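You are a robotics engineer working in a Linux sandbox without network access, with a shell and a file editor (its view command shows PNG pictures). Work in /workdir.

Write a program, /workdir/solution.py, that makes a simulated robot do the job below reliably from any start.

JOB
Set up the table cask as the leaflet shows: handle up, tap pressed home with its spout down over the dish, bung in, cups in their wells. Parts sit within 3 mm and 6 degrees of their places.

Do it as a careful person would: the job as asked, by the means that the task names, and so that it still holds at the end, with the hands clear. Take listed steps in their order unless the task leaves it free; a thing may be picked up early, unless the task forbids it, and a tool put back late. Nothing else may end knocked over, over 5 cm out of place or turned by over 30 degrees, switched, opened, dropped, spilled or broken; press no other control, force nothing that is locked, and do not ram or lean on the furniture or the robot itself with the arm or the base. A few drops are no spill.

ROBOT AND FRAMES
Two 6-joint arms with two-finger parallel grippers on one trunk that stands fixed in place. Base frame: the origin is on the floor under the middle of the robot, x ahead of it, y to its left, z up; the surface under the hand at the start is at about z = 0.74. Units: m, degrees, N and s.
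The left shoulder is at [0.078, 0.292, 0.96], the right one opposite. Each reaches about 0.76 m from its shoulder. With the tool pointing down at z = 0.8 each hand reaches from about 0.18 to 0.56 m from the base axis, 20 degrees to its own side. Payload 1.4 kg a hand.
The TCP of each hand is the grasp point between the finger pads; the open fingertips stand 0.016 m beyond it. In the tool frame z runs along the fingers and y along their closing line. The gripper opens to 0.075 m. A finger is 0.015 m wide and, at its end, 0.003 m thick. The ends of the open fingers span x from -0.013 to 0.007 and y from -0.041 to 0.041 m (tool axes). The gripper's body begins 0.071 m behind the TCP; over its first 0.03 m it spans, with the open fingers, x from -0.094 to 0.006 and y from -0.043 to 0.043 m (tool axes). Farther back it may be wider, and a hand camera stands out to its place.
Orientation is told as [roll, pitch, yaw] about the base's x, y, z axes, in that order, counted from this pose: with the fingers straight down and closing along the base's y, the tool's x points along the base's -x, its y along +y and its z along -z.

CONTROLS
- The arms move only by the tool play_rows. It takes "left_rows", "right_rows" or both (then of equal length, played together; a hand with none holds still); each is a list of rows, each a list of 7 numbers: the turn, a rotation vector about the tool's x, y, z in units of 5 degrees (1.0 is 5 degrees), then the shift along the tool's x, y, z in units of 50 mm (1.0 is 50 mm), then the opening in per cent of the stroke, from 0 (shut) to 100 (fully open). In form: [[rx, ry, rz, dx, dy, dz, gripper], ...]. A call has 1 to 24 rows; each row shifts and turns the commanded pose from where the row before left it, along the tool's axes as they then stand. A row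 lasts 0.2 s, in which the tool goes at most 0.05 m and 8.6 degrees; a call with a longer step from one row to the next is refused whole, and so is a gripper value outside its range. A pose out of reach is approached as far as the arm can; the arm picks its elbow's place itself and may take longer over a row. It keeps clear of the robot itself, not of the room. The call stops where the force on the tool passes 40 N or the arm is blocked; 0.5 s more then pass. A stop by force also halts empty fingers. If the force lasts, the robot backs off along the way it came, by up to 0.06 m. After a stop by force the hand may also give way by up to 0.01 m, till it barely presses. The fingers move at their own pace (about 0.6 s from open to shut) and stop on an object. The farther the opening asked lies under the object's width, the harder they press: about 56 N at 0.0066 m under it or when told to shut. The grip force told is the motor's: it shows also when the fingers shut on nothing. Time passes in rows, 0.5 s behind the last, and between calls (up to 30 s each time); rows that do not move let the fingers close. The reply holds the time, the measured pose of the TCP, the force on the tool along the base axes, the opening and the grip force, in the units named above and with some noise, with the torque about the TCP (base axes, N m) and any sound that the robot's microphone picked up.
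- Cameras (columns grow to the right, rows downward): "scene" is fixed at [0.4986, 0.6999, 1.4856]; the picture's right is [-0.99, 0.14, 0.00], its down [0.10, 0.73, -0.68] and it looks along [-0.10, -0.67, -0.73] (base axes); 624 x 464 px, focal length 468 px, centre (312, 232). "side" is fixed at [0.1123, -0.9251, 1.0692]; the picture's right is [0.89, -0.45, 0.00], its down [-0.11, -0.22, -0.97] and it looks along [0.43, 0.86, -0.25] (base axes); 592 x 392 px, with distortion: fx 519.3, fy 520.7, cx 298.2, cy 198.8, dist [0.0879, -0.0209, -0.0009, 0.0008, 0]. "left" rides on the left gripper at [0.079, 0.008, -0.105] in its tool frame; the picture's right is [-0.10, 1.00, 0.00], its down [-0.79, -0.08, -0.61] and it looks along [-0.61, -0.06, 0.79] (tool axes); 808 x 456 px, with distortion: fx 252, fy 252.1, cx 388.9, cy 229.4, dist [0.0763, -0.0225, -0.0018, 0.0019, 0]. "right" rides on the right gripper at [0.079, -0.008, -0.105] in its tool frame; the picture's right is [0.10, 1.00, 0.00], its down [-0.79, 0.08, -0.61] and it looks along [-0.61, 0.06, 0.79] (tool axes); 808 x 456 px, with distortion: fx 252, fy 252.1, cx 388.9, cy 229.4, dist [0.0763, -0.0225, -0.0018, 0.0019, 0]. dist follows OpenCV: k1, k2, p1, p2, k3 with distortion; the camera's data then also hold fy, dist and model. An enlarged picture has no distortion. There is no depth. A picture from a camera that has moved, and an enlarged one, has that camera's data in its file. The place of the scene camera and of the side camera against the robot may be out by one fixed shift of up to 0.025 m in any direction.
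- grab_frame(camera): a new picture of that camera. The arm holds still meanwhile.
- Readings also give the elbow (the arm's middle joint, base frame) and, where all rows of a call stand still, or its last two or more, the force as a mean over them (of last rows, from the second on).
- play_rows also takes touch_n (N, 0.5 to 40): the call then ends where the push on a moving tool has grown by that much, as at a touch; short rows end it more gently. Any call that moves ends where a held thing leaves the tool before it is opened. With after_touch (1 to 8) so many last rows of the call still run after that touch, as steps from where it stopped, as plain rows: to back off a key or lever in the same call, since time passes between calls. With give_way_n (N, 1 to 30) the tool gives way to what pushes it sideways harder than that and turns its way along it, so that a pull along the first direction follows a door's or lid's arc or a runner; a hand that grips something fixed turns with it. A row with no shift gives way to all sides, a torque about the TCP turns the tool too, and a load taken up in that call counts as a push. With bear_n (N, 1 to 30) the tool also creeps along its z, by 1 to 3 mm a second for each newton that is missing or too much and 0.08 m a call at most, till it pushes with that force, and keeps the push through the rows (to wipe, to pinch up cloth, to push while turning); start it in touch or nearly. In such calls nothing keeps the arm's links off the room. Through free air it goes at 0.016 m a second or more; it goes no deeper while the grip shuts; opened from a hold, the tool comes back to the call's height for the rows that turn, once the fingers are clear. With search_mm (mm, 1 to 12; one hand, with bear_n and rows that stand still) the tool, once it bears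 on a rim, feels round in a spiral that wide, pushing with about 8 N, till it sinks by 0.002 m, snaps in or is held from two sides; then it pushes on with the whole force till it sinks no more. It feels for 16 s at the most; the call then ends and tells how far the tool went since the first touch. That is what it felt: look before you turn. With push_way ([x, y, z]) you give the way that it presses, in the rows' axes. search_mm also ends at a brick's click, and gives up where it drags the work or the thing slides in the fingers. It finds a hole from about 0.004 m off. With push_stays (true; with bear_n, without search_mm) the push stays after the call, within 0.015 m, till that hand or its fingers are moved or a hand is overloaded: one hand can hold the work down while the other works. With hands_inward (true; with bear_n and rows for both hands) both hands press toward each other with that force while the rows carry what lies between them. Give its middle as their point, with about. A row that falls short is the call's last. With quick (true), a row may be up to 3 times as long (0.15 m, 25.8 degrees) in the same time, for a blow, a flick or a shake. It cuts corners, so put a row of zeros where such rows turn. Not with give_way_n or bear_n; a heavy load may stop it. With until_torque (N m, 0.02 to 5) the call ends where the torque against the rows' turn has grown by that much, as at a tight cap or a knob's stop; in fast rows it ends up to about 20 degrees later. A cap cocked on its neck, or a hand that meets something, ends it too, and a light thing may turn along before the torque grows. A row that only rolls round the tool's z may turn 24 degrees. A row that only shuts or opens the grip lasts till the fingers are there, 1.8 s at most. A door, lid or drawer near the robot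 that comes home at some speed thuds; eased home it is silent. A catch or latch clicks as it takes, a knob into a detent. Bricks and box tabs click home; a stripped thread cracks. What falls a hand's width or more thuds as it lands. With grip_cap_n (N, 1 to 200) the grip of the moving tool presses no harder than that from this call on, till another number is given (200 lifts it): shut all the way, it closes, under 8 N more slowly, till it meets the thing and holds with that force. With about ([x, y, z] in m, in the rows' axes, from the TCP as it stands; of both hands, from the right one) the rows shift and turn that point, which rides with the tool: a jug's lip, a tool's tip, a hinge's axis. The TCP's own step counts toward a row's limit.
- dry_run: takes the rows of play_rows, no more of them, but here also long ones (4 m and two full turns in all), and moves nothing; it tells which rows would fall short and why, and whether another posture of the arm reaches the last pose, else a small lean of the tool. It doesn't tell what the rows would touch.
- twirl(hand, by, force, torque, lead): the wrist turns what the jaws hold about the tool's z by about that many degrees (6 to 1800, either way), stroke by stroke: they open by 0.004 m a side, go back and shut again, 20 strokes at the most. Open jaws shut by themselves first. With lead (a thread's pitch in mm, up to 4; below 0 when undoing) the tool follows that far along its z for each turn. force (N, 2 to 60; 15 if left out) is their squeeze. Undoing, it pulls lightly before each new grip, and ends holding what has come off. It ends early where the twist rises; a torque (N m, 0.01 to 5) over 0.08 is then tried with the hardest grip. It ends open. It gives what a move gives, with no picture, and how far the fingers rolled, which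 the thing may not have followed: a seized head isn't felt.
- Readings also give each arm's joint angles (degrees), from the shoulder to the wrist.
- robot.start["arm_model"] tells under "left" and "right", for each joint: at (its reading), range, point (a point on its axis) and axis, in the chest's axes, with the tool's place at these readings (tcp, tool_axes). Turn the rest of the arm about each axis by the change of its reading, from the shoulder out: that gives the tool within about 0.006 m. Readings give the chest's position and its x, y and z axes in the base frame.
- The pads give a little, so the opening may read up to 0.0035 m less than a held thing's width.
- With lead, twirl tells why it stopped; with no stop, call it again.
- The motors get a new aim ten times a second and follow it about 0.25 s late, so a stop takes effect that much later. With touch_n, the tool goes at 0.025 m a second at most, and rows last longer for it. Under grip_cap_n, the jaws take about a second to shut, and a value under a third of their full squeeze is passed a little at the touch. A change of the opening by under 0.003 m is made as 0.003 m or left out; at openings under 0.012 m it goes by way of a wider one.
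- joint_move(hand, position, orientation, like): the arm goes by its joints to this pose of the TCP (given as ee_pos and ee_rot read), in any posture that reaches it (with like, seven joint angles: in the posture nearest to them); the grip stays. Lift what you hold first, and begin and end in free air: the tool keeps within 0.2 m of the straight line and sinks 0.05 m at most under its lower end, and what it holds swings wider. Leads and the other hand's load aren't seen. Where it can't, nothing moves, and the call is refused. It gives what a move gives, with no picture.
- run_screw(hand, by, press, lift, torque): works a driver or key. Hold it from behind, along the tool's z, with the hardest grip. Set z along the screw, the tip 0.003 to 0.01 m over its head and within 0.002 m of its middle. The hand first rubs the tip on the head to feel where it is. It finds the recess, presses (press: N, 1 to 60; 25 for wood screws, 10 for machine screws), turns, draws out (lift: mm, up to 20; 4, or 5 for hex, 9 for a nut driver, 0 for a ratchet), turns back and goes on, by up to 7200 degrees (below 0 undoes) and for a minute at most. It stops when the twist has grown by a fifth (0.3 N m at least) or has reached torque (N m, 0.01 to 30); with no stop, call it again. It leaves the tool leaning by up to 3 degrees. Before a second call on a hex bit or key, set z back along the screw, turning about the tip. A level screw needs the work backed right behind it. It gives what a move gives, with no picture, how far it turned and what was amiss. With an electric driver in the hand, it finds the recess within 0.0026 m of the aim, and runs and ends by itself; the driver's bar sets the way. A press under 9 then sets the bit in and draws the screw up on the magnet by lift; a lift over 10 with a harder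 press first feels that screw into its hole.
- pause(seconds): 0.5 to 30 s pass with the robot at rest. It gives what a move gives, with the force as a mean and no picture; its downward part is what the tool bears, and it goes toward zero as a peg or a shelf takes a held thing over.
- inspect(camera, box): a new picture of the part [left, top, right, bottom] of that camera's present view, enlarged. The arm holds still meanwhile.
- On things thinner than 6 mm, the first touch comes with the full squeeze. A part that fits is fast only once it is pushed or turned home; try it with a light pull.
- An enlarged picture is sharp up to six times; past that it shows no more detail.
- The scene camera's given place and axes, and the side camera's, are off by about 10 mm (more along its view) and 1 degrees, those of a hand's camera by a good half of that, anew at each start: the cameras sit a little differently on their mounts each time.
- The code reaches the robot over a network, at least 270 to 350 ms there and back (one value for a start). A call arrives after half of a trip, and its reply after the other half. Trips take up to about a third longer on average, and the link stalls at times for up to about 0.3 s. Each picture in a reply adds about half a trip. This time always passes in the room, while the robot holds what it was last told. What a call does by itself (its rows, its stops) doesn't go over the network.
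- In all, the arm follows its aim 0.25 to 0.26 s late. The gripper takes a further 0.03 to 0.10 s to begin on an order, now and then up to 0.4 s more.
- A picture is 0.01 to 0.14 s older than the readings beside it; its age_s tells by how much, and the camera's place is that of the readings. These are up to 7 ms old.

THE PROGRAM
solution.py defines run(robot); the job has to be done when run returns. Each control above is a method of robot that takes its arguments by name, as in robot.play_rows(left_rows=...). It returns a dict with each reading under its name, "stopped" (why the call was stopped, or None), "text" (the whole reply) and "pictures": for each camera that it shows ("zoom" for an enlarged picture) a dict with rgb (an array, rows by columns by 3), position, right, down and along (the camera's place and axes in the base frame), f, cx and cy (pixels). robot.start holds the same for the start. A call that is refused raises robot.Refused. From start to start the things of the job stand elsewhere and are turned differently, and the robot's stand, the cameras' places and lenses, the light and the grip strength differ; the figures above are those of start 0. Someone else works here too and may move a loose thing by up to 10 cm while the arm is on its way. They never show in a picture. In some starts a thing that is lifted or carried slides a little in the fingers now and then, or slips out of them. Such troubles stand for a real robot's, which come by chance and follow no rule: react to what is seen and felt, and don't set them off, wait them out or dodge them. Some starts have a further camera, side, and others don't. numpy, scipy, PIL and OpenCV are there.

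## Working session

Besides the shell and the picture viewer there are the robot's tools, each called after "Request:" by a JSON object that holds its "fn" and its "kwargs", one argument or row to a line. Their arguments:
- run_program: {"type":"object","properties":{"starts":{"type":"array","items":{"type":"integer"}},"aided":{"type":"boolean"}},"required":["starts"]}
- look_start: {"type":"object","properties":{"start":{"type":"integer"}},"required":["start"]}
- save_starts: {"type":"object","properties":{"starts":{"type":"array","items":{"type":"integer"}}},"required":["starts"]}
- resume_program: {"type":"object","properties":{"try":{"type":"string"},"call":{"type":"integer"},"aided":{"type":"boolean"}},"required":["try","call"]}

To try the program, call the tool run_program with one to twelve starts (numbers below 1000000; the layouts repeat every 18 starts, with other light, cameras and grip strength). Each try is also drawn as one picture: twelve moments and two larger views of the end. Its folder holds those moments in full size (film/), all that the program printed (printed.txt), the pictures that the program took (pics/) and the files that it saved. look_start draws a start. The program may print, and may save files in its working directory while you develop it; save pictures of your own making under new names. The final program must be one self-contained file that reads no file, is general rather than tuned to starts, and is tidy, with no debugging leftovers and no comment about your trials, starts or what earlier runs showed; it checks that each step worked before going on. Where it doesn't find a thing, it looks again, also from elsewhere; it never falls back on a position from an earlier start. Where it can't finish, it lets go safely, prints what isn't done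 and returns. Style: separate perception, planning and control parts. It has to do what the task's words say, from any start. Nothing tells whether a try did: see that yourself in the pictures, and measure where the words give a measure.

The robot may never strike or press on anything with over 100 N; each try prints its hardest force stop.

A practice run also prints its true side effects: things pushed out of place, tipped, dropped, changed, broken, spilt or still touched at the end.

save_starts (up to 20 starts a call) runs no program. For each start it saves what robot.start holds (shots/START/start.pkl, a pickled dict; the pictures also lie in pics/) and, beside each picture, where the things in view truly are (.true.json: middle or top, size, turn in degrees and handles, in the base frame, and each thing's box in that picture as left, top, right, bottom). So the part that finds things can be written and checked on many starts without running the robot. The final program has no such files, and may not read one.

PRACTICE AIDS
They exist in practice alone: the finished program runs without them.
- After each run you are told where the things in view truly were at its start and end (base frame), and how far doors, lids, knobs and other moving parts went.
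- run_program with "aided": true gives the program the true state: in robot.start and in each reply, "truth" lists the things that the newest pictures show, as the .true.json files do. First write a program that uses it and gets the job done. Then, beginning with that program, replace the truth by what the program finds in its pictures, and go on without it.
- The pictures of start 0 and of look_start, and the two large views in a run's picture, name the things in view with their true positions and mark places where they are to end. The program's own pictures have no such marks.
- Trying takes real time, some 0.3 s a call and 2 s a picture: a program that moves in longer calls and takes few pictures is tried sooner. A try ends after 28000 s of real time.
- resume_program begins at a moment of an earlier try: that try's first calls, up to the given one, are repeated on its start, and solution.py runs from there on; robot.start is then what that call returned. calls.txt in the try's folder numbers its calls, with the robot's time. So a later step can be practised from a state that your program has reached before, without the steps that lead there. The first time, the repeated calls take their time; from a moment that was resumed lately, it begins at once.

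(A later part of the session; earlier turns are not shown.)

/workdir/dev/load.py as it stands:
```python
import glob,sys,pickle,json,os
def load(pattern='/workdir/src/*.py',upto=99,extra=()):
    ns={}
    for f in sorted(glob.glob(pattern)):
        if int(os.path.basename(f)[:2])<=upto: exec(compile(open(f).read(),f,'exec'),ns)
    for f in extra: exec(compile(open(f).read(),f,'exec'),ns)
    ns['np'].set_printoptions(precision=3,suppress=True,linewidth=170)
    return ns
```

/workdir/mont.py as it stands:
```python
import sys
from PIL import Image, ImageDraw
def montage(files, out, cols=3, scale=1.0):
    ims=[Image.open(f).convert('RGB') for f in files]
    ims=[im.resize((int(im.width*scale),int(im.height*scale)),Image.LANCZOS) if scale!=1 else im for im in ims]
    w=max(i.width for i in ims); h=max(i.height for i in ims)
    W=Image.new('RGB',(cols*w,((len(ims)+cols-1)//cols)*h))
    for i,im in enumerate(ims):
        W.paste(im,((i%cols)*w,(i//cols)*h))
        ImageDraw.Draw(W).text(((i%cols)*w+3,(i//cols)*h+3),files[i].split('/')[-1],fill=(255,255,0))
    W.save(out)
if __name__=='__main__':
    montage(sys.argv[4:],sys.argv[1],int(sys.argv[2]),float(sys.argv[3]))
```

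```bash
cd /workdir; p=runs/033_start40/pics; python mont.py pics/m.png 4 0.5 $p/457_zoom.png $p/458_zoom.png $p/469_zoom.png $p/470_zoom.png $p/472_zoom.png $p/473_zoom.png $p/474_zoom.png $p/475_zoom.png $p/477_zoom.png $p/478_zoom.png $p/479_zoom.png $p/480_zoom.png; ls $p | sed -n '1,5p'; ls $p | awk '$0>"455" && $0<"492"' | tr '\n' ' '
```

```text
000_left.json
000_left.png
000_right.json
000_right.png
000_scene.json
457_zoom.json 457_zoom.png 458_zoom.json 458_zoom.png 459_zoom.json 459_zoom.png 460_zoom.json 460_zoom.png 462_zoom.json 462_zoom.png 463_zoom.json 463_zoom.png 464_zoom.json 464_zoom.png 465_zoom.json 465_zoom.png 467_zoom.json 467_zoom.png 468_zoom.json 468_zoom.png 469_zoom.json 469_zoom.png 470_zoom.json 470_zoom.png 472_zoom.json 472_zoom.png 473_zoom.json 473_zoom.png 474_zoom.json 474_zoom.png 475_zoom.json 475_zoom.png 477_zoom.json 477_zoom.png 478_zoom.json 478_zoom.png 479_zoom.json 479_zoom.png 480_zoom.json 480_zoom.png 487_zoom.json 487_zoom.png 488_zoom.json 488_zoom.png 489_zoom.json 489_zoom.png 490_zoom.json 490_zoom.png 491_zoom.json 491_zoom.png 
```

View /workdir/pics/m.png

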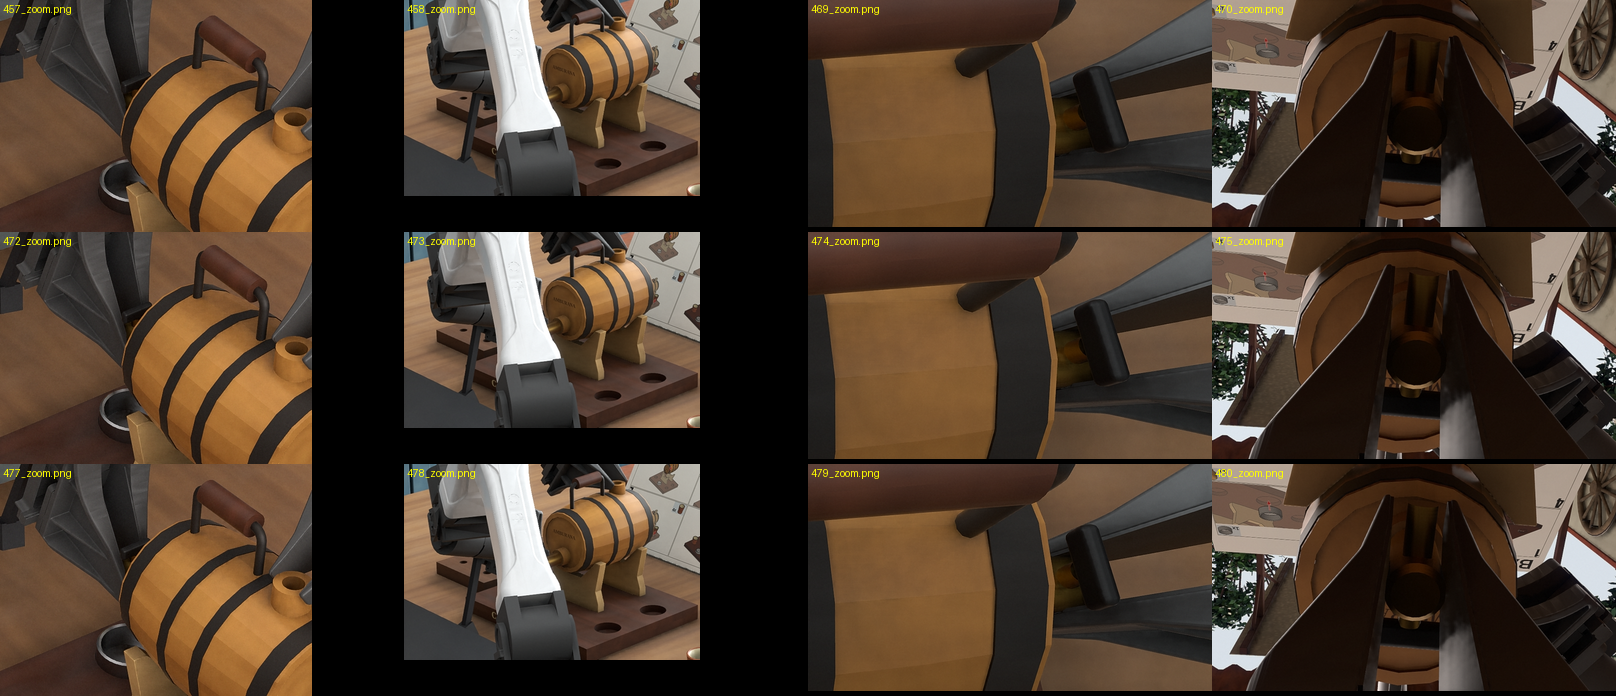

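```bash
cd /workdir; cat dev/pre.py; cat > dev/calls_mont.py <<'EOF'
# calls_mont.py RUN cols scale call...  -> pics/m.png
import sys,glob,subprocess
run=sys.argv[1]; base=f'/workdir/runs/{run}'
ins=[int(l.split()[0]) for l in open(base+'/calls.txt') if l.strip().endswith('inspect')]
z=sorted(glob.glob(base+'/pics/*_zoom.png'),key=lambda p:int(p.split('/')[-1].split('_')[0]))
m=dict(zip(ins,z))
calls=[]
for a in sys.argv[4:]:
    if '-' in a: x,y=map(int,a.split('-')); calls+=[c for c in range(x,y+1) if c in m]
    else: calls.append(int(a))
print([(c,m[c].split('/')[-1]) for c in calls])
subprocess.run(['python','/workdir/mont.py','/workdir/pics/m.png',sys.argv[2],sys.argv[3]]+[m[c] for c in calls])
EOF
python dev/calls_mont.py 033_start40 4 0.5 460-463 470-490
```

```text
import sys,time,glob; sys.path.insert(0,'/workdir/dev')
from load import load
globals().update(load(extra=['/workdir/dev/aid.py']))
[(460, '507_zoom.png'), (461, '508_zoom.png'), (462, '509_zoom.png'), (463, '510_zoom.png'), (470, '517_zoom.png'), (471, '518_zoom.png'), (473, '521_zoom.png'), (474, '522_zoom.png'), (477, '525_zoom.png'), (478, '526_zoom.png'), (480, '528_zoom.png'), (487, '535_zoom.png'), (488, '536_zoom.png'), (489, '537_zoom.png'), (490, '538_zoom.png')]
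```

View /workdir/pics/m.png

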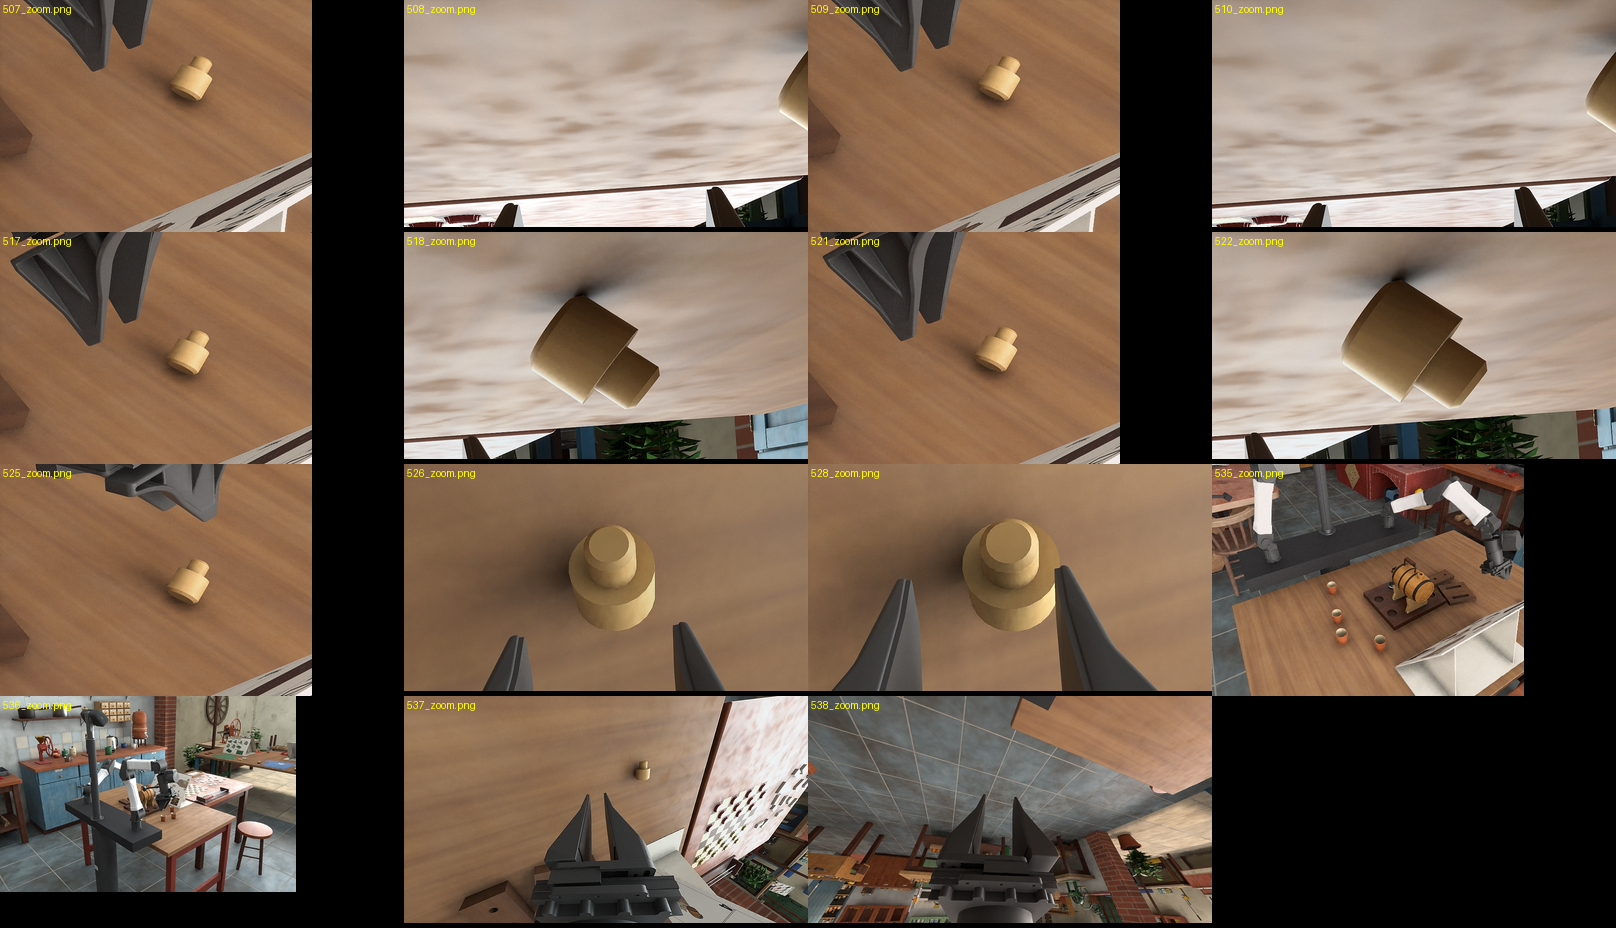

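```bash
cd /workdir; cat src/74_hands.py
```

```text
# ======================================================================================
# Control: taking, carrying, seating and leaving things
# ======================================================================================

GRIP_FORCES = {CUP: 30, DISH: 30}
TOW_GRIPS = {PLINTH: 200, RACK: 12}
TOW_LEAD = np.array([2.5, 2, 2, 4, 6, 6]) * DEG
STAND_OFF = 9 * MM
ASTRAY = 0.1


class Hands:
    def __init__(self, robot, world, eyes, planner):
        self.world, self.eyes, self.planner = world, eyes, planner
        self.arms = {limb: Arm(robot, world, limb) for limb in world.limbs}

    def way(self, limb, q):
        """A close-set path through free air to the true joint angles q."""
        load = [apply(inverse(limb.T) @ thing.T, thing.kind.points) for thing in self.world.riders(limb)]
        nodes = route(Space(self.world, limb), limb.q, q, limb.opening, np.concatenate(load) if load else None,
                      self.planner.rng, steady=limb.held is self.world.one(CASK))
        if nodes is None:
            raise Trouble('no way there')
        return np.concatenate([nodes[:1]] + [np.linspace(a, b, 2 + int(joint_distance(a, b) / (15 * MM)))[1:]
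                                             for a, b in zip(nodes, nodes[1:])])

    def travel(self, limb, q):
        self.arms[limb].go(self.way(limb, q))

    def draw_near(self, limb, q, thing):
        """Travels to q by a loose thing, with a look before the hand comes low and near enough to knock it."""
        path = self.way(limb, q)
        near = within_reach(limb, path, thing, ASTRAY)
        self.arms[limb].go(path[:max(near.argmax(), 1)] if near.any() else path)
        if near.any():
            self.see(thing)
            self.travel(limb, q)

    def park(self, limb):
        q = self.planner.park(limb)
        if joint_distance(limb.q, q) > 30 * MM:
            self.travel(limb, q)

    def see(self, thing, **options):
        """Measures a thing. Raises Strayed if it, or a large one near it, is not at its place."""
        for other in self.eyes.look(thing, **options):
            if other in self.eyes.look(other):
                raise Strayed(other)

    def check_cradle(self):
        """Measures the cask and the saddles, which may have given way."""
        things = [self.world.one(CASK), *self.world.all(SADDLE)]
        for thing in things:
            thing.loosen(2, 4)
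        for thing in things:
            self.see(thing)

    def grasp(self, thing, move, force=200):
        """Shuts the jaws on a thing."""
        limb = move.limb
        arm = self.arms[limb]

        def tool(back):
            return shift(move.take_way * back) @ thing.T @ move.grasp

        arm.jaws(move.opening)
        if thing.base is None:
            self.draw_near(limb, arm.angles_for(tool(BACK_OFF)), thing)
            thing.loosen(1, 3)
        else:
            self.travel(limb, arm.angles_for(tool(BACK_OFF)))
        self.see(thing)
        if not thing.limb and far_apart(move.start, thing.T, 20 * MM, 12 * DEG):
            raise Trouble(f'the {thing.kind.name} has moved')
        arm.exit = move.take_way
        arm.glide(tool(0.4 * BACK_OFF))
        self.see(thing, cameras=[self.world.hand_cameras[limb]])
        arm.glide(tool(0))
        arm.settle(tool(0), 2 * MM)
        arm.jaws(0, force)
        arm.rest()
        if not 0.7 * move.width - 6 * MM < limb.opening < move.width + 1.3 * MM or limb.opening < 0.8 * MM:
            raise Strayed(thing)

    def pick(self, thing, move):
        """Takes a thing from where it is, which may be the other hand."""
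        limb, giver = move.limb, thing.limb
        arm = self.arms[limb]
        if not giver:
            self.park(self.world.other(limb))
        thing.widths_tried.append(move.width)
        self.grasp(thing, move, GRIP_FORCES.get(thing.kind, 200))
        if giver:
            self.arms[giver].jaws(giver.opening + 2 * JAW_ROOM + 2 * MM)
        thing.set_on(limb)
        thing.loosen(1.5, 3)
        arm.gripped = limb.opening
        arm.exit = giver.T[:3, 2] if giver else Z
        if tips_over(thing.kind, thing.T, move.grasp):
            arm.follow(arm.angles_for(thing.T @ TIPPING @ inverse(thing.place.value)), BRISK)
            arm.exit = None
        else:
            arm.withdraw(LIFT)
        if giver:
            self.park(giver)
        self.see(thing)

    def release(self, limb, way, base=None):
        """Opens the hand and draws it back; what it held now rests on base, or on the table."""
        arm, thing = self.arms[limb], limb.held
        if thing:
            thing.set_on(limb if base is None else base)
            thing.loosen(1, 2)
            thing.set_on(base)
        arm.exit = way
        arm.jaws(limb.opening + 2 * JAW_ROOM + 2 * MM)
        arm.withdraw(BACK_OFF)

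    def check_grip(self, thing, move):
        self.see(thing, spot=move.goal[:3, 3])
        if far_apart(inverse(move.grasp), thing.place.value, 4 * MM, 7 * DEG):
            raise Trouble(f'the {thing.kind.name} has slid in the fingers')

    def put_down(self, thing, move, by_sight=True):
        """Leaves a held thing on the table, or holds it out for the other hand."""
        limb = thing.limb
        arm = self.arms[limb]
        poses = [shift(Z * LIFT) @ move.goal]
        if tips_over(thing.kind, move.goal, move.grasp):
            poses = move.goal @ TIPPING[::-1]

        def tools(poses):
            return poses @ inverse(thing.place.value)

        self.park(self.world.other(limb))
        self.travel(limb, arm.angles_for(tools(move.goal if move.in_air else poses[0])))
        if move.in_air:
            return self.see(thing)
        if by_sight:
            self.check_grip(thing, move)
        arm.exit = Z
        arm.follow(arm.angles_for(tools(poses)), BRISK)
        arm.glide(tools(at(0, 0, -3) @ move.goal), GENTLE)
        arm.relax()
        self.release(limb, move.leave_way)
        if by_sight:
            self.see(thing)

    def tow(self, base, handle, move):
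        """Slides a base over the table by the thing handle, which is the base itself or stands in it."""
        limb = move.limb
        arm = self.arms[limb]
        self.park(self.world.other(limb))
        self.grasp(handle, move, TOW_GRIPS[base.kind])
        goal = move.goal @ inverse(handle.T) @ base.T
        held = inverse(limb.T) @ base.T
        lead = np.zeros(6)
        for share in (0.5, 1, 1):
            q = arm.angles_for(part_way(base.T, goal, share) @ inverse(held))
            with contextlib.suppress(Blocked):
                arm.follow([q + lead], GENTLE)
            lead = np.clip(lead + 0.8 * (q - limb.q), -TOW_LEAD, TOW_LEAD)
            arm.relax()
            T = limb.T @ held
            base.put(shift(*T[:2, 3], TABLE_Z) @ spin(Z, yaw_of(T)), (3, 3, 0.5), (0.5, 0.5, 3))
            self.see(base)
            held = inverse(limb.T) @ base.T
            if not far_apart(base.T, goal, 5 * MM, 2.5 * DEG):
                break
        self.release(limb, move.leave_way)
        base.loosen(1, 1)
        self.see(base)


class Seating:
    """Puts the thing that a hand holds into its seat."""

    def __init__(self, hands, thing, seat, move):
        self.hands, self.thing, self.seat, self.move = hands, thing, seat, move
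        self.limb = thing.limb
        self.arm = hands.arms[self.limb]
        self.place = inverse(seat.base.T) @ shift(-seat.up * seat.loose) @ move.goal

    def tool(self, height):
        return shift(self.seat.up * height) @ self.seat.base.T @ self.place @ inverse(self.thing.place.value)

    @property
    def tip(self):
        return apply(self.thing.place.value, self.seat.tip)

    @property
    def height(self):
        return self.seat.height(self.thing)

    def see(self):
        self.hands.see(self.thing, spot=apply(self.seat.T, self.seat.tip))

    def fumble(self, reason):
        self.thing.fumbled = True
        return Trouble(f'the {self.thing.kind.name} {reason}')

    def approach(self):
        self.hands.travel(self.limb, self.arm.angles_for(self.tool(LIFT)))
        self.hands.check_grip(self.thing, self.move)
        if far_apart(self.move.goal, self.seat.base.T @ self.place, 20 * MM, 8 * DEG):
            raise Trouble(f'the {self.seat.base.kind.name} has moved')
        self.arm.exit = self.seat.up

    def enter(self):
        """Lines the thing up before the mouth of its seat and leads it a little way in."""
        arm, seat = self.arm, self.seat
        arm.glide(self.tool(seat.depth + STAND_OFF))
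        for _ in range(6):
            if arm.line_up(self.tool(seat.depth), self.tip, -seat.up, STAND_OFF, seat.slack) > 5 * MM:
                raise self.fumble('cannot be lined up')
            self.hands.check_grip(self.thing, self.move)
            if arm.line_up(self.tool(seat.depth), self.tip, -seat.up, STAND_OFF, seat.slack, 0) < 1.3 * seat.slack:
                break
        arm.advance(self.tip, -seat.up, self.height - max(seat.depth - 4 * MM, 0))

    def look_after_push(self):
        self.thing.loosen(0.3, 1)
        self.seat.base.loosen(0.5, 0.4)
        self.see()

    def push_home(self):
        """Presses ever harder while the thing goes in. Tells whether it got far enough."""
        seat, height = self.seat, np.inf
        self.arm.snapped = False
        for force in seat.forces:
            self.arm.press(self.tool(0), self.tip, -force * seat.up)
            self.arm.relax()
            self.look_after_push()
            before, height = height, self.height
            home = height < seat.loose / 2 + 0.6 * MM and not seat.tight
            stuck = height > seat.depth - 1.5 * MM or height > max(before - 0.4 * MM, seat.loose + 2.5 * MM)
            if home or stuck or self.arm.snapped:
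                break
        return height < seat.loose + 1.8 * MM

    def feel_rim(self):
        """A thing that did not go in stands on the rim, which tells how far it is along the cameras' view."""
        seat, thing = self.seat, self.thing
        if seat.depth and 0.5 * MM < self.height - seat.rim < 3 * MM:
            thing.loosen(2, 1.5)
            guess = (seat.base.guess() @ seat.place).inverse() @ thing.guess()
            up = np.r_[guess.T[2, :3], 0, 0, 0] / (0.1 * MM)
            thing.filter.learn(guess, shift((seat.rim - self.height) * Z) @ guess.T, np.outer(up, up))
            self.see()

    def check(self):
        if self.seat.kind in (CASK, TAP):
            self.hands.check_cradle()
        self.hands.see(self.thing)
        self.seat.lodge(self.thing)

    def run(self):
        self.hands.park(self.hands.world.other(self.limb))
        self.approach()
        for _ in range(4):
            self.enter()
            if self.push_home() or self.seat.tight and self.height < self.seat.depth - 4 * MM:
                self.hands.release(self.limb, self.move.leave_way, self.seat.base)
                return self.check()
            self.feel_rim()
        raise self.fumble('does not go in')


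class Tapping(Seating):
    """Presses the tap home while the other hand holds the cask down in its saddles and against it."""

    RAMP = np.r_[np.arange(1, 7) / 6, np.ones(10), np.arange(5, -1, -1) / 6][:, None]
    SHAKES = np.pad(SHAKING[:10], ((6, 6), (0, 0)))

    def __init__(self, hands, thing, seat, move):
        super().__init__(hands, thing, seat, move)
        self.cask, self.cradle = seat.base, seat.needs[0]
        self.helper = hands.arms[hands.world.other(self.limb)]
        self.hold = hands.planner.hold(self.helper.limb, thing)

    def push_home(self):
        """Pushes ever harder till the tap snaps in. Each push ebbs within its call, as a lasting one is stopped."""
        arm, helper, seat = self.arm, self.helper, self.seat
        held_at = helper.limb.q
        counter = counter_force(self.cask.T, helper.limb.T)
        most = most_force(helper.limb, held_at, counter)
        arm.snapped = False
        for force in seat.forces:
            q = arm.angles_for(self.tool(max(self.height - 1 * MM, 0)), self.tip)
            try:
                arm.play(arm.aims(q, 0, -self.RAMP * force * seat.up, self.tip) + self.SHAKES, helper,
                         helper.aims(held_at, 0, self.RAMP * min(force - 2.5, most) * counter - 3 * Z, PAD))
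            except Blocked:
                most *= 0.9
            self.look_after_push()
            if arm.snapped or self.cradle.errors(self.cask)[0] > 22 * MM or force > 10 and self.height > 5 * MM:
                return arm.snapped
        return self.height < 0.6 * MM

    def run(self):
        hands = self.hands
        if self.hold is None:
            raise Stumped('no way to hold the cask')
        hands.park(self.limb)
        hands.grasp(self.cask, self.hold)
        self.cask.loosen(1, 1)
        hands.see(self.cask)
        self.approach()
        for _ in range(3):
            self.enter()
            if self.push_home():
                break
            if not self.cradle.holds(self.cask, 3):
                raise Trouble('the cask gives way')
        else:
            raise self.fumble('does not go in')
        hands.release(self.limb, self.move.leave_way, self.cask)
        self.helper.relax()
        hands.release(self.helper.limb, self.hold.leave_way)
        self.check()
```

```bash
cd /workdir; cat src/70_arm.py
```

```text
# ======================================================================================
# Control: moving a soft arm along true joint angles
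# ======================================================================================

DROOP = np.array([0, 0.2, 0.15, 0, 0, 0]) * DEG
FRICTION = np.array([0.35, 0.5, 0.7, 0.8, 0.55, 0.55]) * DEG
FRICTION_PER_LOAD = np.array([0, 0.08, 0, 0, 0, 0]) * DEG
ROCKING = np.array([0.95, 2.4, -1.9, 1.7, 1.3, 1.2]) * DEG
SHAKING = 0.6 * ROCKING * (-1) ** (np.add.outer(np.arange(20), [3, 0, 0, 0, 3, 3]) // 2)
SCATTER = np.array([0.1, 0.17, 0.2, 0.13, 0.06, 0.08]) * DEG
EXTRA_DELAY = np.array([0, 0, 0, 0.1, 0.1, 0.1])
ROW_TIME = 0.2
FAST, BRISK, SLOW, GENTLE = 0.16, 0.08, 0.04, 0.03
EVERY_JOINT = np.ones(6, bool)
NO_FORCE = np.zeros(3)


class Trouble(Exception):
    """Something did not go as planned; the step can be tried again."""


class Bumped(Trouble):
    """The arm has met something."""


class Blocked(Bumped):
    """The arm was stopped for lagging far behind its aim."""


class Stumped(Trouble):
    """There is no plan, and little hope that another try finds one."""


class Strayed(Trouble):
    def __init__(self, thing):
        super().__init__(f'the {thing.kind.name} is not where it was')
        self.thing = thing


class Arm:
    """Commands for one arm.

    droop is how far its joints would hang off their aims without friction. exit is the way back to
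    free air while the hand is at work among things. gripped is the opening at which the jaws
    took hold. snapped tells that a part was heard to go home.
    """

    def __init__(self, robot, world, limb):
        self.robot, self.world, self.limb = robot, world, limb
        self.droop = DROOP
        self.friction = FRICTION.copy()
        self.grip = 100.0
        self.gripped = 0.0
        self.exit = None
        self.snapped = False

    def note(self, reply):
        for limb in self.world.limbs:
            limb.note(reply)
        self.snapped |= 'snap' in reply['text']

    def told_tool(self, aims):
        return self.limb.root @ link_frames(aims)[..., 6, :, :]

    def take_over(self):
        """Gives the arm its present place as an absolute aim, from which the rows then count."""
        limb = self.limb
        aim = np.clip(self.aims(limb.q), JOINT_LOW - 2 * DEG, JOINT_HIGH + 2 * DEG)
        tool = self.told_tool(aim)
        angles = Rotation.from_matrix(tool[:3, :3] * [-1, 1, -1]).as_euler('xyz', degrees=True)
        with contextlib.suppress(self.robot.Refused):
            reply = self.robot.joint_move(hand=limb.name, position=tool[:3, 3].tolist(),
                                          orientation=angles.tolist(), like=limb.as_told(aim))
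            limb.aim = limb.read(reply) if reply['stopped'] else aim
            self.note(reply)

    def rows(self, aims):
        """The rows that lead from the present aim through these."""
        tools = self.told_tool(np.r_[[self.limb.aim], aims])
        moves = pose_twist(inverse(tools[:-1]) @ tools[1:])
        return np.c_[moves[:, 3:] / (5 * DEG), moves[:, :3] / (50 * MM), np.full(len(moves), self.grip)]

    def play(self, aims, partner=None, partner_aims=None, **options):
        """Leads the motors through these aims, a row each. Raises Trouble if the arm is stopped.

        The other arm, if given as partner, goes through aims of its own in the same rows.
        """
        arms = [self, partner] if partner else [self]
        paths = np.clip([aims, partner_aims] if partner else [aims], JOINT_LOW - 2 * DEG, JOINT_HIGH + 2 * DEG)
        steps = [np.array([arm.limb.aim for arm in arms])]
        for step in np.swapaxes(paths, 0, 1):
            for count in itertools.count(2):
                parts = np.linspace(steps[-1], step, count)
                moves = pose_twist(inverse(self.told_tool(parts[:-1])) @ self.told_tool(parts[1:]))
                if norm(moves[..., :3]).max() < 48 * MM and norm(moves[..., 3:]).max() < 8.3 * DEG:
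                    break
            steps += list(parts[1:])
        for first in range(1, len(steps), 24):
            part = dict(zip(arms, np.swapaxes(steps[first:first + 24], 0, 1)))
            rows = {arm.limb.name + '_rows': arm.rows(part[arm]).tolist() for arm in arms}
            reply = self.robot.play_rows(**rows, **options)
            for arm in arms:
                arm.limb.aim = arm.limb.read(reply) if reply['stopped'] else part[arm][-1]
            self.note(reply)
            reason = reply['stopped']
            if reason:
                for arm in arms:
                    arm.take_over()
                raise (Trouble if 'left the tool' in reason else Blocked if 'blocked' in reason else Bumped)(reason)

    def rest(self, seconds=0.6):
        self.note(self.robot.pause(seconds=seconds))

    def jaws(self, opening, force=200):
        self.grip = float(np.clip(100 * opening / STROKE, 0, 100))
        self.play([self.limb.aim] * 3, grip_cap_n=force)

    def holds(self):
        """Whether the jaws still have what they took."""
        return self.limb.opening > max(0.35 * self.gripped, 0.6 * MM)

    def aims(self, q, ways=0, force=NO_FORCE, point=np.zeros(3)):
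        """Aims that bring the joints to the true angles q, each moving the way given by ways.

        With force, the point of the hand (in the tool's frame) also presses with it.
        """
        limb = self.limb
        frames = link_frames(q)

        def torques_of(force, point):
            return joint_torques(frames, frames[..., 6, :3, :3] @ point + frames[..., 6, :3, 3], force)

        weight = own_weight(frames)
        load = sum(torques_of(thing.kind.mass * GRAVITY, apply(inverse(limb.T), thing.middle))
                   for thing in self.world.riders(limb))
        lead = (ways * (self.friction + FRICTION_PER_LOAD * abs(weight + load)) - self.droop
                + (torques_of(force, point) - load) / STIFFNESS)
        return q - limb.error(weight - STIFFNESS * lead) + lead

    def learn_droop(self, change):
        self.droop = DROOP + np.clip(self.droop + change - DROOP, -1.8 * DEG, 1.8 * DEG)

    def bearable(self, aim, q):
        """A call that ends with the arm far behind its aim counts as blocked. Gives an aim near enough to q."""
        reading = q - self.limb.error(self.limb.torques)
        lag = pose_twist(inverse(self.told_tool(reading)) @ self.told_tool(aim))
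        excess = max(norm(lag[:3]) / (40 * MM), norm(lag[3:]) / (5.8 * DEG))
        return reading + (aim - reading) / excess if excess > 1 else aim

    def follow(self, path, speed=FAST):
        """Goes from where the arm is through the true joint angles of path."""
        path = np.r_[[self.limb.q], path]
        lengths = np.maximum(joint_distance(path[1:], path[:-1]),
                             norm(np.diff(path[:, 3:], axis=0)) * 0.27)
        total = np.r_[0, np.cumsum(lengths)]
        if total[-1] < 0.2 * MM:
            return
        count = 1 + int(total[-1] / (speed * ROW_TIME))
        paces = np.r_[0.5, np.ones(count), 0.6, 0.3] if speed > SLOW else np.ones(count)
        marks = np.r_[0, np.cumsum(paces)] / paces.sum() * total[-1]
        q = np.stack([np.interp(marks, total, column) for column in path.T], -1)
        steps = np.diff(q, axis=0)
        ways, way = [], np.zeros(6)
        for step in steps:
            way = np.clip(way + step / (0.12 * DEG), -1, 1)
            ways.append(way)
        ahead = np.r_[steps[1:], np.zeros((1, 6))] * EXTRA_DELAY / ROW_TIME
        aims = self.aims(q[1:], np.array(ways)) + ahead
        for end in [*range(17, len(aims) - 1, 18), len(aims) - 1]:
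            last = aims[end]
            eased = self.bearable(last, q[end + 1])
            self.play([*aims[end - end % 18:end], *[last] * (2 if eased is last else 5), eased])
        if speed == SLOW:
            beyond = np.clip(self.limb.q - q[-1], -0.6 * DEG, 0.6 * DEG) * (abs(q[-1] - q[0]) > 1.2 * DEG)
            self.learn_droop(0.25 * beyond)
            self.friction -= 0.25 * beyond * way

    def go(self, path):
        """Follows a close-set path through free air. If it meets something, it goes back a little."""
        def reached():
            return joint_distance(path, self.limb.q).argmin()

        def there():
            return abs(self.limb.q - path[-1]).max() < 3 * DEG

        try:
            for _ in range(2):
                self.follow(path[min(reached() + 1, len(path) - 1):])
                if not there():
                    self.rest(1.5)
                if there():
                    return
                self.take_over()
            raise Bumped('the arm does not follow')
        except Bumped:
            self.follow(path[reached()::-1][1:9], BRISK)
            raise

    def angles_for(self, tools, point=np.zeros(3)):
        q = self.limb.reach(tools, point)
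        if np.any(self.limb.margin(q) < -1 * DEG):
            raise Trouble('out of reach')
        return q

    def glide(self, tool, speed=SLOW):
        """Goes the straight way to a pose of the tool."""
        start = self.limb.T
        shares = np.linspace(0, 1, 3 + int(norm(tool[:3, 3] - start[:3, 3]) / (10 * MM)))[1:]
        self.follow(self.angles_for(part_way(start, tool, shares)), speed)

    def withdraw(self, distance):
        """Goes back along exit, as far as the arm can."""
        way, self.exit = self.exit, None
        for share in (1, 0.7, 0.4):
            tool = shift(way * distance * share) @ self.limb.T
            if self.limb.margin(self.limb.reach(tool)) > 0:
                return self.glide(tool)

    def relax(self):
        """Stays in place with no push left in the motors."""
        self.play([self.bearable(self.aims(self.limb.q), self.limb.q)] * 2)

    def rock(self, q, joints=EVERY_JOINT):
        """Rocks some joints about q with a dying swing, which friction can't stop far from q."""
        limb = self.limb
        middle = self.aims(np.where(joints, q, limb.q))
        swing = np.repeat(np.r_[np.linspace(1, 0.37, 10) * (-1) ** np.arange(10), 0], 2)
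        self.play(middle + swing[:, None] * ROCKING * joints)
        self.learn_droop(0.5 * np.clip(limb.q - q, -0.6 * DEG, 0.6 * DEG) * joints)

    def levers(self, point):
        """How a point of the hand and the hand's turn change with each joint."""
        frames = self.limb.frames()
        return jacobian(frames, apply(frames[6], point))

    def settle(self, tool, tolerance):
        """Rocks those joints into place that keep the tool from this pose."""
        for _ in range(3):
            q = self.angles_for(tool)
            if norm(tool[:3, 3] - self.limb.T[:3, 3]) > tolerance:
                off = abs(q - self.limb.q) * norm(self.levers(np.zeros(3))[:3].T)
                self.rock(q, off > min(0.4 * tolerance, 0.9 * off.max()))

    def lead_joint(self, point, way):
        """The joint that, turning alone, takes a point of the hand most nearly along way."""
        levers = self.levers(point)[:3].T
        return int(np.argmax(abs(unit(levers) @ way) * (norm(levers) > 0.1) - [0, 0, 0, 0.1, 0.1, 1]))

    def line_up(self, tool, point, way, gap, tolerance, tries=10):
        """Stands gap short of a pose, so that one joint alone can take a point of the hand there.

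        Gives how far the point would miss its place.
        """
        limb = self.limb
        tool = limb.frames(self.angles_for(tool, point))[6]
        lead = self.lead_joint(point, way)
        others = np.arange(6) != lead
        for attempt in range(tries + 1):
            J = self.levers(point)
            drive = J[:, lead] / (J[:3, lead] @ way)
            miss = np.r_[apply(tool, point) - apply(limb.T, point),
                         turn_vector(tool[:3, :3] @ limb.T[:3, :3].T)]
            ahead = miss[:3] @ way
            miss -= drive * ahead
            J = J - np.outer(drive, way @ J[:3])
            placed = 0.6 * gap < ahead < 2 * gap and norm(miss[3:]) < 1.3 * DEG
            if placed and norm(miss[:3]) < tolerance or attempt == tries:
                return norm(miss[:3])
            if not placed or norm(miss[:3]) > 5 * MM:
                q = self.angles_for(tool)
                q[lead] -= gap / (self.levers(point)[:3, lead] @ way)
                self.rock(q, others if 0.6 * gap < ahead < 2 * gap else EVERY_JOINT)
                continue
            options = []
            for count in (1, 2, 3):
                for joints in map(list, itertools.combinations(np.flatnonzero(others), count)):
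                    scale = np.r_[np.ones(3), np.full(3, tolerance / (1.5 * DEG))]
                    A, b = J[:, joints] * scale[:, None], miss * scale
                    step = np.linalg.lstsq(A, b, rcond=None)[0]
                    options.append((np.sum((A @ step - b) ** 2) + np.sum((A * SCATTER[joints]) ** 2), joints, step))
            _, joints, step = min(options, key=lambda option: option[0])
            q = limb.q
            q[joints] += step
            self.rock(q, np.isin(np.arange(6), joints))

    def advance(self, point, way, distance):
        """Takes a point of the hand along way by turning one joint, while friction holds the rest."""
        limb = self.limb
        lead = self.lead_joint(point, way)
        step = np.eye(6)[lead] * distance / (self.levers(point)[:3, lead] @ way)
        shares = np.r_[np.linspace(0, 1, 3 + int(distance / (5 * MM))), 1, 1]
        goal = limb.q + step
        self.play(self.aims(limb.q + shares[:, None] * step, np.sign(step)))
        for _ in range(3):
            if (goal - limb.q)[lead] / step[lead] * distance > 2 * MM:
                self.play([limb.aim + np.sign(step) * 0.3 * DEG] * 2)

    def press(self, tool, point, force):
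        """Goes to a pose while a point of the hand presses with a force; shaking overcomes friction."""
        start, q = self.limb.q, self.angles_for(tool, point)
        shares = np.minimum(np.arange(1, 21) / 10, 1)[:, None]
        aims = self.aims(start + shares * (q - start), 0, shares * force, point)
        with contextlib.suppress(Blocked):
            self.play(np.r_[aims + SHAKING, aims[-1:], [self.aims(q)] * 2])
```

```bash
cd /workdir; cat src/62_grasps.py
```

```text
# ======================================================================================
# Planning: grasps, and the moves that bring a thing to its seat
# ======================================================================================

JAW_ROOM = 8 * MM
BACK_OFF = 50 * MM
LIFT = 36 * MM


class Grasps:
    """Ways to hold a thing: poses of the tool in the thing's frame, widths of the jaws, costs,
    and the torques that they bear well."""

    def __init__(self, tools, widths, costs, holds):
        self.tools, self.widths = np.asarray(tools), np.asarray(widths)
        self.costs, self.holds = (np.broadcast_to(a, self.widths.shape) for a in (costs, holds))
        self.openings = np.minimum(self.widths + 2 * JAW_ROOM, STROKE)

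    def __add__(self, other):
        return Grasps(*(np.concatenate([a, b]) for a, b in zip(self.arrays(), other.arrays())))

    def __getitem__(self, index):
        return Grasps(*(a[index] for a in self.arrays()))

    def arrays(self):
        return self.tools, self.widths, self.costs, self.holds


def pinches(kind, point, across, widths, depth, best, cost, hold=0.2):
    """Grasps that close along across on a point, which lies depth beyond the TCP.

    All lengths are in millimetres. best is the direction that the fingers should rather point in.
    A grasp costs more if a small miss would bring the fingers onto another part of the thing.
    """
    tilts = np.arange(-180, 180, 9) * DEG
    pad = at(min(0, 0.45 * depth - 5), 0, depth)
    flips = spin(Z, np.array([0] if kind.round else [0, np.pi]))
    square = frame(best - across * (across @ best), across, np.array(point) * MM)
    tools = (square @ spin(Y, tilts)[:, None] @ flips @ inverse(pad)).reshape(-1, 4, 4)
    gap = body_gap(kind.solids, np.eye(4))
    found = np.full(len(tools), np.nan)
    for width in np.arange(widths[-1], widths[0] - 0.1, -1) * MM:
        found[hand_gap(gap, tools, width) > -0.6 * MM] = width
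    costs = cost + 0.5 * np.repeat(tilts, len(flips)) ** 2
    grasps = Grasps(tools, found, costs, hold)[np.isfinite(found)]
    snags = -np.min([hand_gap(gap, grasps.tools @ at(*miss), grasps.widths)
                     for miss in ((2.5, 0, 0), (-2.5, 0, 0), (0, 0, 2))], 0)
    grasps.costs = grasps.costs + np.maximum(snags / MM - 0.9, 0)
    return grasps[hand_gap(gap, grasps.tools, grasps.openings) > 1.6 * MM]


def about_z(degrees):
    return turn(Z * degrees * DEG) @ X


@functools.cache
def cask_holds():
    """Grasps by which a hand holds the seated cask against the tap."""
    rows = [((0, y, 32), turn(Y * a * DEG) @ X, [24], 11, -Y, (y - 56) / 5)
            for y in (57, 59, 61) for a in range(0, 180, 15)]
    rows += [((0, 82, z), about_z(a), [15.6], 4, turn(Z * a * DEG) @ -Y, 5 + abs(a) / 30 + (z - 78) / 10)
             for z in (78, 86) for a in (-45, -30, -15, 0, 15, 30, 45)]
    return functools.reduce(Grasps.__add__, (pinches(CASK, *row) for row in rows))


@functools.cache
def rolled_cask_grasps():
    """Grasps from beside the handle, for a cask that has rolled over."""
    rows = [((0, 82, 84), about_z(a), [15.6], 9, turn(Z * a * DEG) @ -Y, abs(a) / 25)
            for a in (*range(-120, -44, 15), *range(45, 121, 15))]
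    return functools.reduce(Grasps.__add__, (pinches(CASK, *row) for row in rows))


@functools.cache
def tow_grasps(kind):
    """Grasps by which a hand slides the plinth, or the rack by one of its saddles."""
    if kind is SADDLE:
        rows = [((x, 0, z), turn(X * a * DEG) @ Y, [12, 22], 7, -Z, abs(a) / 3 + x / 50)
                for x, z in ((0, 36), (26, 44)) for a in range(-20, 21, 5)]
        return functools.reduce(Grasps.__add__, (pinches(SADDLE, *row) for row in rows))
    walls = [((np.sign(x) * 123, y), X, 1) for x, y in CUP_WELLS] + [((0, -103.7), Y, 0)]
    tools = [at(*point, PLINTH_TOP - 7.5) @ frame(-Z, side * across) @ spin(Y, tilt * DEG) @ at(-1, 0, -15)
             for point, across, _ in walls for side in (1, -1) for tilt in (-20, -10, 0, 10, 20)]
    return Grasps(tools, np.full(len(tools), 13.5 * MM), np.repeat([wall[2] for wall in walls], 10), 1)


def off_the_key(grasps):
    """The tap's grasps, those on its barrel dearer where a miss would shut the jaws on the key's ends."""
    key = body_gap(TAP.solids[-1:], np.eye(4))
    room = np.min([hand_gap(key, grasps.tools @ at(x, 0, 1), grasps.widths) for x in np.linspace(-3, 3, 5)], 0)
    on_barrel = abs(grasps.widths - 18 * MM) < 1 * MM
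    return Grasps(grasps.tools, grasps.widths, grasps.costs + on_barrel * np.maximum(2 - 0.7 * room / MM, 0),
                  grasps.holds)


@functools.cache
def grasps_of(kind):
    rows = {
        SADDLE: [((x, 0, z), Y, [12], depth, -Z, cost) for x, z, depth, cost in (
            (0, 33, 4, 0), (26, 41, 4, 0.3), (41, 58, 4, 0.8), (45, 65, 9, 1.5))]
        + [((0, 0, 17), Z, [54], depth, Y, cost) for depth, cost in ((10, 3), (13, 4.5))],
        CASK: [((0, 82, z), about_z(a), [15.6], 4, turn(Z * a * DEG) @ -(Y + Z), abs(a) / 40 + (z - 80) / 40)
               for z in (82, 92, 102) for a in (-30, -15, 0, 15, 30)]
        + [((0, -20, z), about_z(a), [24], 11, -Z, (z - 146) / 3 + 3 * about_z(a)[0] ** 2, 0.05)
           for z in (146, 147.5, 149) for a in range(0, 180, 15)],
        TAP: [((0, 0, z), about_z(a), [18], depth, -Z, depth / 8)
              for z in (10, 13) for depth in (7, 9.5) for a in (30, 45, 60, 80, 100, 120, 135, 150)]
        + [((0, y, 34), about_z(a), [18], depth, -Z, abs(a) / 30 - y / 8)
           for y, depth in ((0, 6), (0, 9), (-3, 8)) for a in (-30, -15, 0, 15, 30)]
        + [((x, 19, 28), Z, [4.3], 11, -Y, 0.5) for x in (-8, 0, 8)]
        + [((0, 0, 37), about_z(a), [18], 11, -Z, 3) for a in (80, 100)]
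        + [((0, -0.6, 28), about_z(a), [47, 49], 11, -Z, 9) for a in (80, 90, 100)]
        + [((0, 0, 14.5), Z, [51], 9, -Y, 1.5)],
        DISH: [((0, 0, 18), X, [48], 10, -Z, 0), ((0, 0, 11), X, [48], 7, -Z, 0.5)],
        CUP: [((0, 0, z), X, [40, 45], depth, -Z, cost) for z, depth, cost in ((40, 3, 0), (42, 8, 0.3), (43, 11, 1.5))],
        BUNG: [((0, 0, z), X, [22], depth, -Z, cost) for z, depth, cost in ((23, 9, 0), (24.5, 11, 1))]
        + [((0, 0, 5), X, [12.5], 11, Z, 1)],
    }[kind]
    grasps = functools.reduce(Grasps.__add__, (pinches(kind, *row) for row in rows))
    return off_the_key(grasps) if kind is TAP else grasps


def clear_of(grasps, thing, riders):
    """The grasps of a thing that keep off what it bears."""
    for rider in riders:
        gap = body_gap(rider.kind.solids, inverse(thing.T) @ rider.T)
        grasps = grasps[hand_gap(gap, grasps.tools, grasps.openings) > 3 * MM]
    return grasps


def askew(space, thing, grasps, rng, count=20000):
    """The grasps, turned a little, that best fit into an arm's space; each round varies the best of the last.

    The thing turns to suit as the jaws shut.
    """
    kind, grasps = thing.kind, grasps[rng.integers(len(grasps.costs), size=count)]
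    square = thing.T @ kind.same[rng.integers(len(kind.same), size=count)] @ grasps.tools @ shift(PAD)
    changes = rng.uniform(-1, 1, (count, 4)) * rng.uniform(0.2, 1, (count, 4))
    for jolt in (0.4, 0.25, 0.12, 0):
        leans = turn(changes[:, :3] * 28 * DEG)
        tools = shift(abs(changes[:, 3:]) * 1.5 * MM * Z) @ square @ pose(leans) @ shift(-PAD)
        off = np.arccos(leans[:, 1, 1]) / (24 * DEG)
        turned = Grasps(inverse(thing.T) @ tools, grasps.widths + 5 * MM * off, grasps.costs + 1 + 8 * off, grasps.holds)
        q = space.limb.solve(tools)
        margins = space.limb.margin(q)
        k = np.flatnonzero((margins > -4 * DEG) & (tools[:, 2, 2] < -0.2))
        gaps = np.minimum(space.clearance(q[k], turned.openings[k]),
                          hand_gap(body_gap(kind.solids, thing.T), tools[k], turned.openings[k]))
        lack = np.maximum(2 - gaps / MM, 0) + 2 * np.maximum(0.5 - margins[k] / DEG, 0)
        k = k[np.argsort(turned.costs[k] + effort(q[k], np.maximum(margins[k], 0), gaps) + 3 * lack)]
        k = k[distinct(tools[k], np.eye(3) * 0.1, (0.5 + 3 * jolt) * 10 * MM, 40)]
        if not jolt or not len(k):
            return turned[k]
        k = np.repeat(k, 50)
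        grasps, square, changes = grasps[k], square[k], changes[k]
        jolts = jolt * rng.normal(size=changes.shape) * (np.arange(len(k)) % 50 > 0)[:, None]
        changes = np.clip(changes + jolts, -1, 1)


def effort(q, margins, gaps):
    """The cost of working at joint angles so near to their limits and to other things."""
    return (10 / (1 + margins / (2 * DEG)) + 0.4 * np.sum(q[:, 3:] ** 2 * [0.3, 1, 0.3], 1)
            + 8 * MM / np.maximum(gaps, 1.2 * MM))


def tips_over(kind, T, grasp):
    """Whether this is the upright cask held by its handle, which would swing in the jaws if lifted."""
    return (kind is CASK and T[2, 2] > 0.9) & (grasp[..., 1, 3] > 45 * MM)


def dangles(kind, T, grasp):
    """Whether this is the cask held by its tap boss, which bears it only while it hangs upright."""
    return (kind is CASK and T[2, 2] < 0.9) & (grasp[..., 1, 3] < 10 * MM)


def tipping_poses():
    """Poses, from its upright one, of the cask that is tipped over on the table and then lifted."""
    turns = at(0, 0, 70) @ spin(X, np.linspace(9, 72, 8) * DEG) @ at(0, 0, -70)
    poses = shift(np.outer(2 * MM - apply(turns, CASK.points)[..., 2].min(1), Z)) @ turns
    return np.r_[poses, [shift(Z * LIFT) @ poses[-1]]]


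TIPPING = tipping_poses()


def rate(space, tools, openings, costs, least=1.2 * MM, own_gap=None):
    """The costs, raised to those of having the tool at these poses with more than the least gaps."""
    costs, openings, least = (np.array(np.broadcast_to(a, len(tools)), float) for a in (costs, openings, least))
    k = np.flatnonzero(np.isfinite(costs))
    q = space.limb.solve(tools[k])
    margins = space.limb.margin(q)
    costs[k[margins <= 0]] = np.inf
    k, q, margins = k[margins > 0], q[margins > 0], margins[margins > 0]
    if len(k):
        gaps = space.clearance(q, openings[k])
        if own_gap:
            gaps = np.minimum(gaps, hand_gap(own_gap, tools[k], openings[k]))
        costs[k] = np.maximum(costs[k], np.where(gaps > least[k], effort(q, margins, gaps), np.inf))
    return costs


class Stations:
    """For each grasp, the best way for one arm to take or leave a thing at the pose T.

    The thing comes and goes along up. The open hand comes and goes along ways. costs are infinite
    where there is no way. held is the grasp that the arm has already, which may come closer to things.
    """

    def __init__(self, space, kind, T, grasps, up=Z, held=None, lift=LIFT):
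        def each(values):
            return np.tile(values, len(kind.same))

        count = len(grasps.costs)
        tools = ((T @ kind.same)[:, None] @ grasps.tools).reshape(-1, 4, 4)
        openings, widths = each(grasps.openings), each(grasps.widths)
        least = each(np.where(np.arange(count) == held, -0.5 * MM, 1.2 * MM))
        costs = rate(space, tools, openings, each(np.where(dangles(kind, T, grasps.tools), np.inf, 0)), least)
        for share in (1, 0.5):
            costs = rate(space, shift(up * lift * share) @ tools, widths, costs, least)
        levers = norm((apply(T, kind.middle) - tools[:, :3, 3])[:, :2])
        tipped = each(tips_over(kind, T, grasps.tools))
        if tipped.any():
            if space.solid_gap(T @ TIPPING[2::2], kind.points).min() < 6 * MM:
                costs[tipped] = np.inf
            for tilted in T @ TIPPING[2::2]:
                costs[tipped] = rate(space, tilted @ grasps.tools[tipped], widths[tipped], costs[tipped], least[tipped])
            levers[tipped] = 0
        ways = np.zeros((len(tools), 3))
        best = np.full(len(tools), np.inf)
        for rise in (0, 1, 9):
            way = unit(rise * Z - tools[:, :3, 2])
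            tried = np.where(costs + 0.1 * rise ** 0.5 < best - 0.2, costs + 0.1 * rise ** 0.5, np.inf)
            for share in (1, 0.5, 0.25):
                tried = rate(space, shift(way * BACK_OFF * share) @ tools, openings, tried, least,
                             body_gap(kind.solids, T))
            ways[tried < best], best = way[tried < best], np.minimum(tried, best)
        best += (levers * kind.mass * norm(GRAVITY) / each(grasps.holds)) ** 2
        pick = best.reshape(-1, count).argmin(0) * count + np.arange(count)
        self.tools, self.ways, self.costs = tools[pick], ways[pick], best[pick]
```

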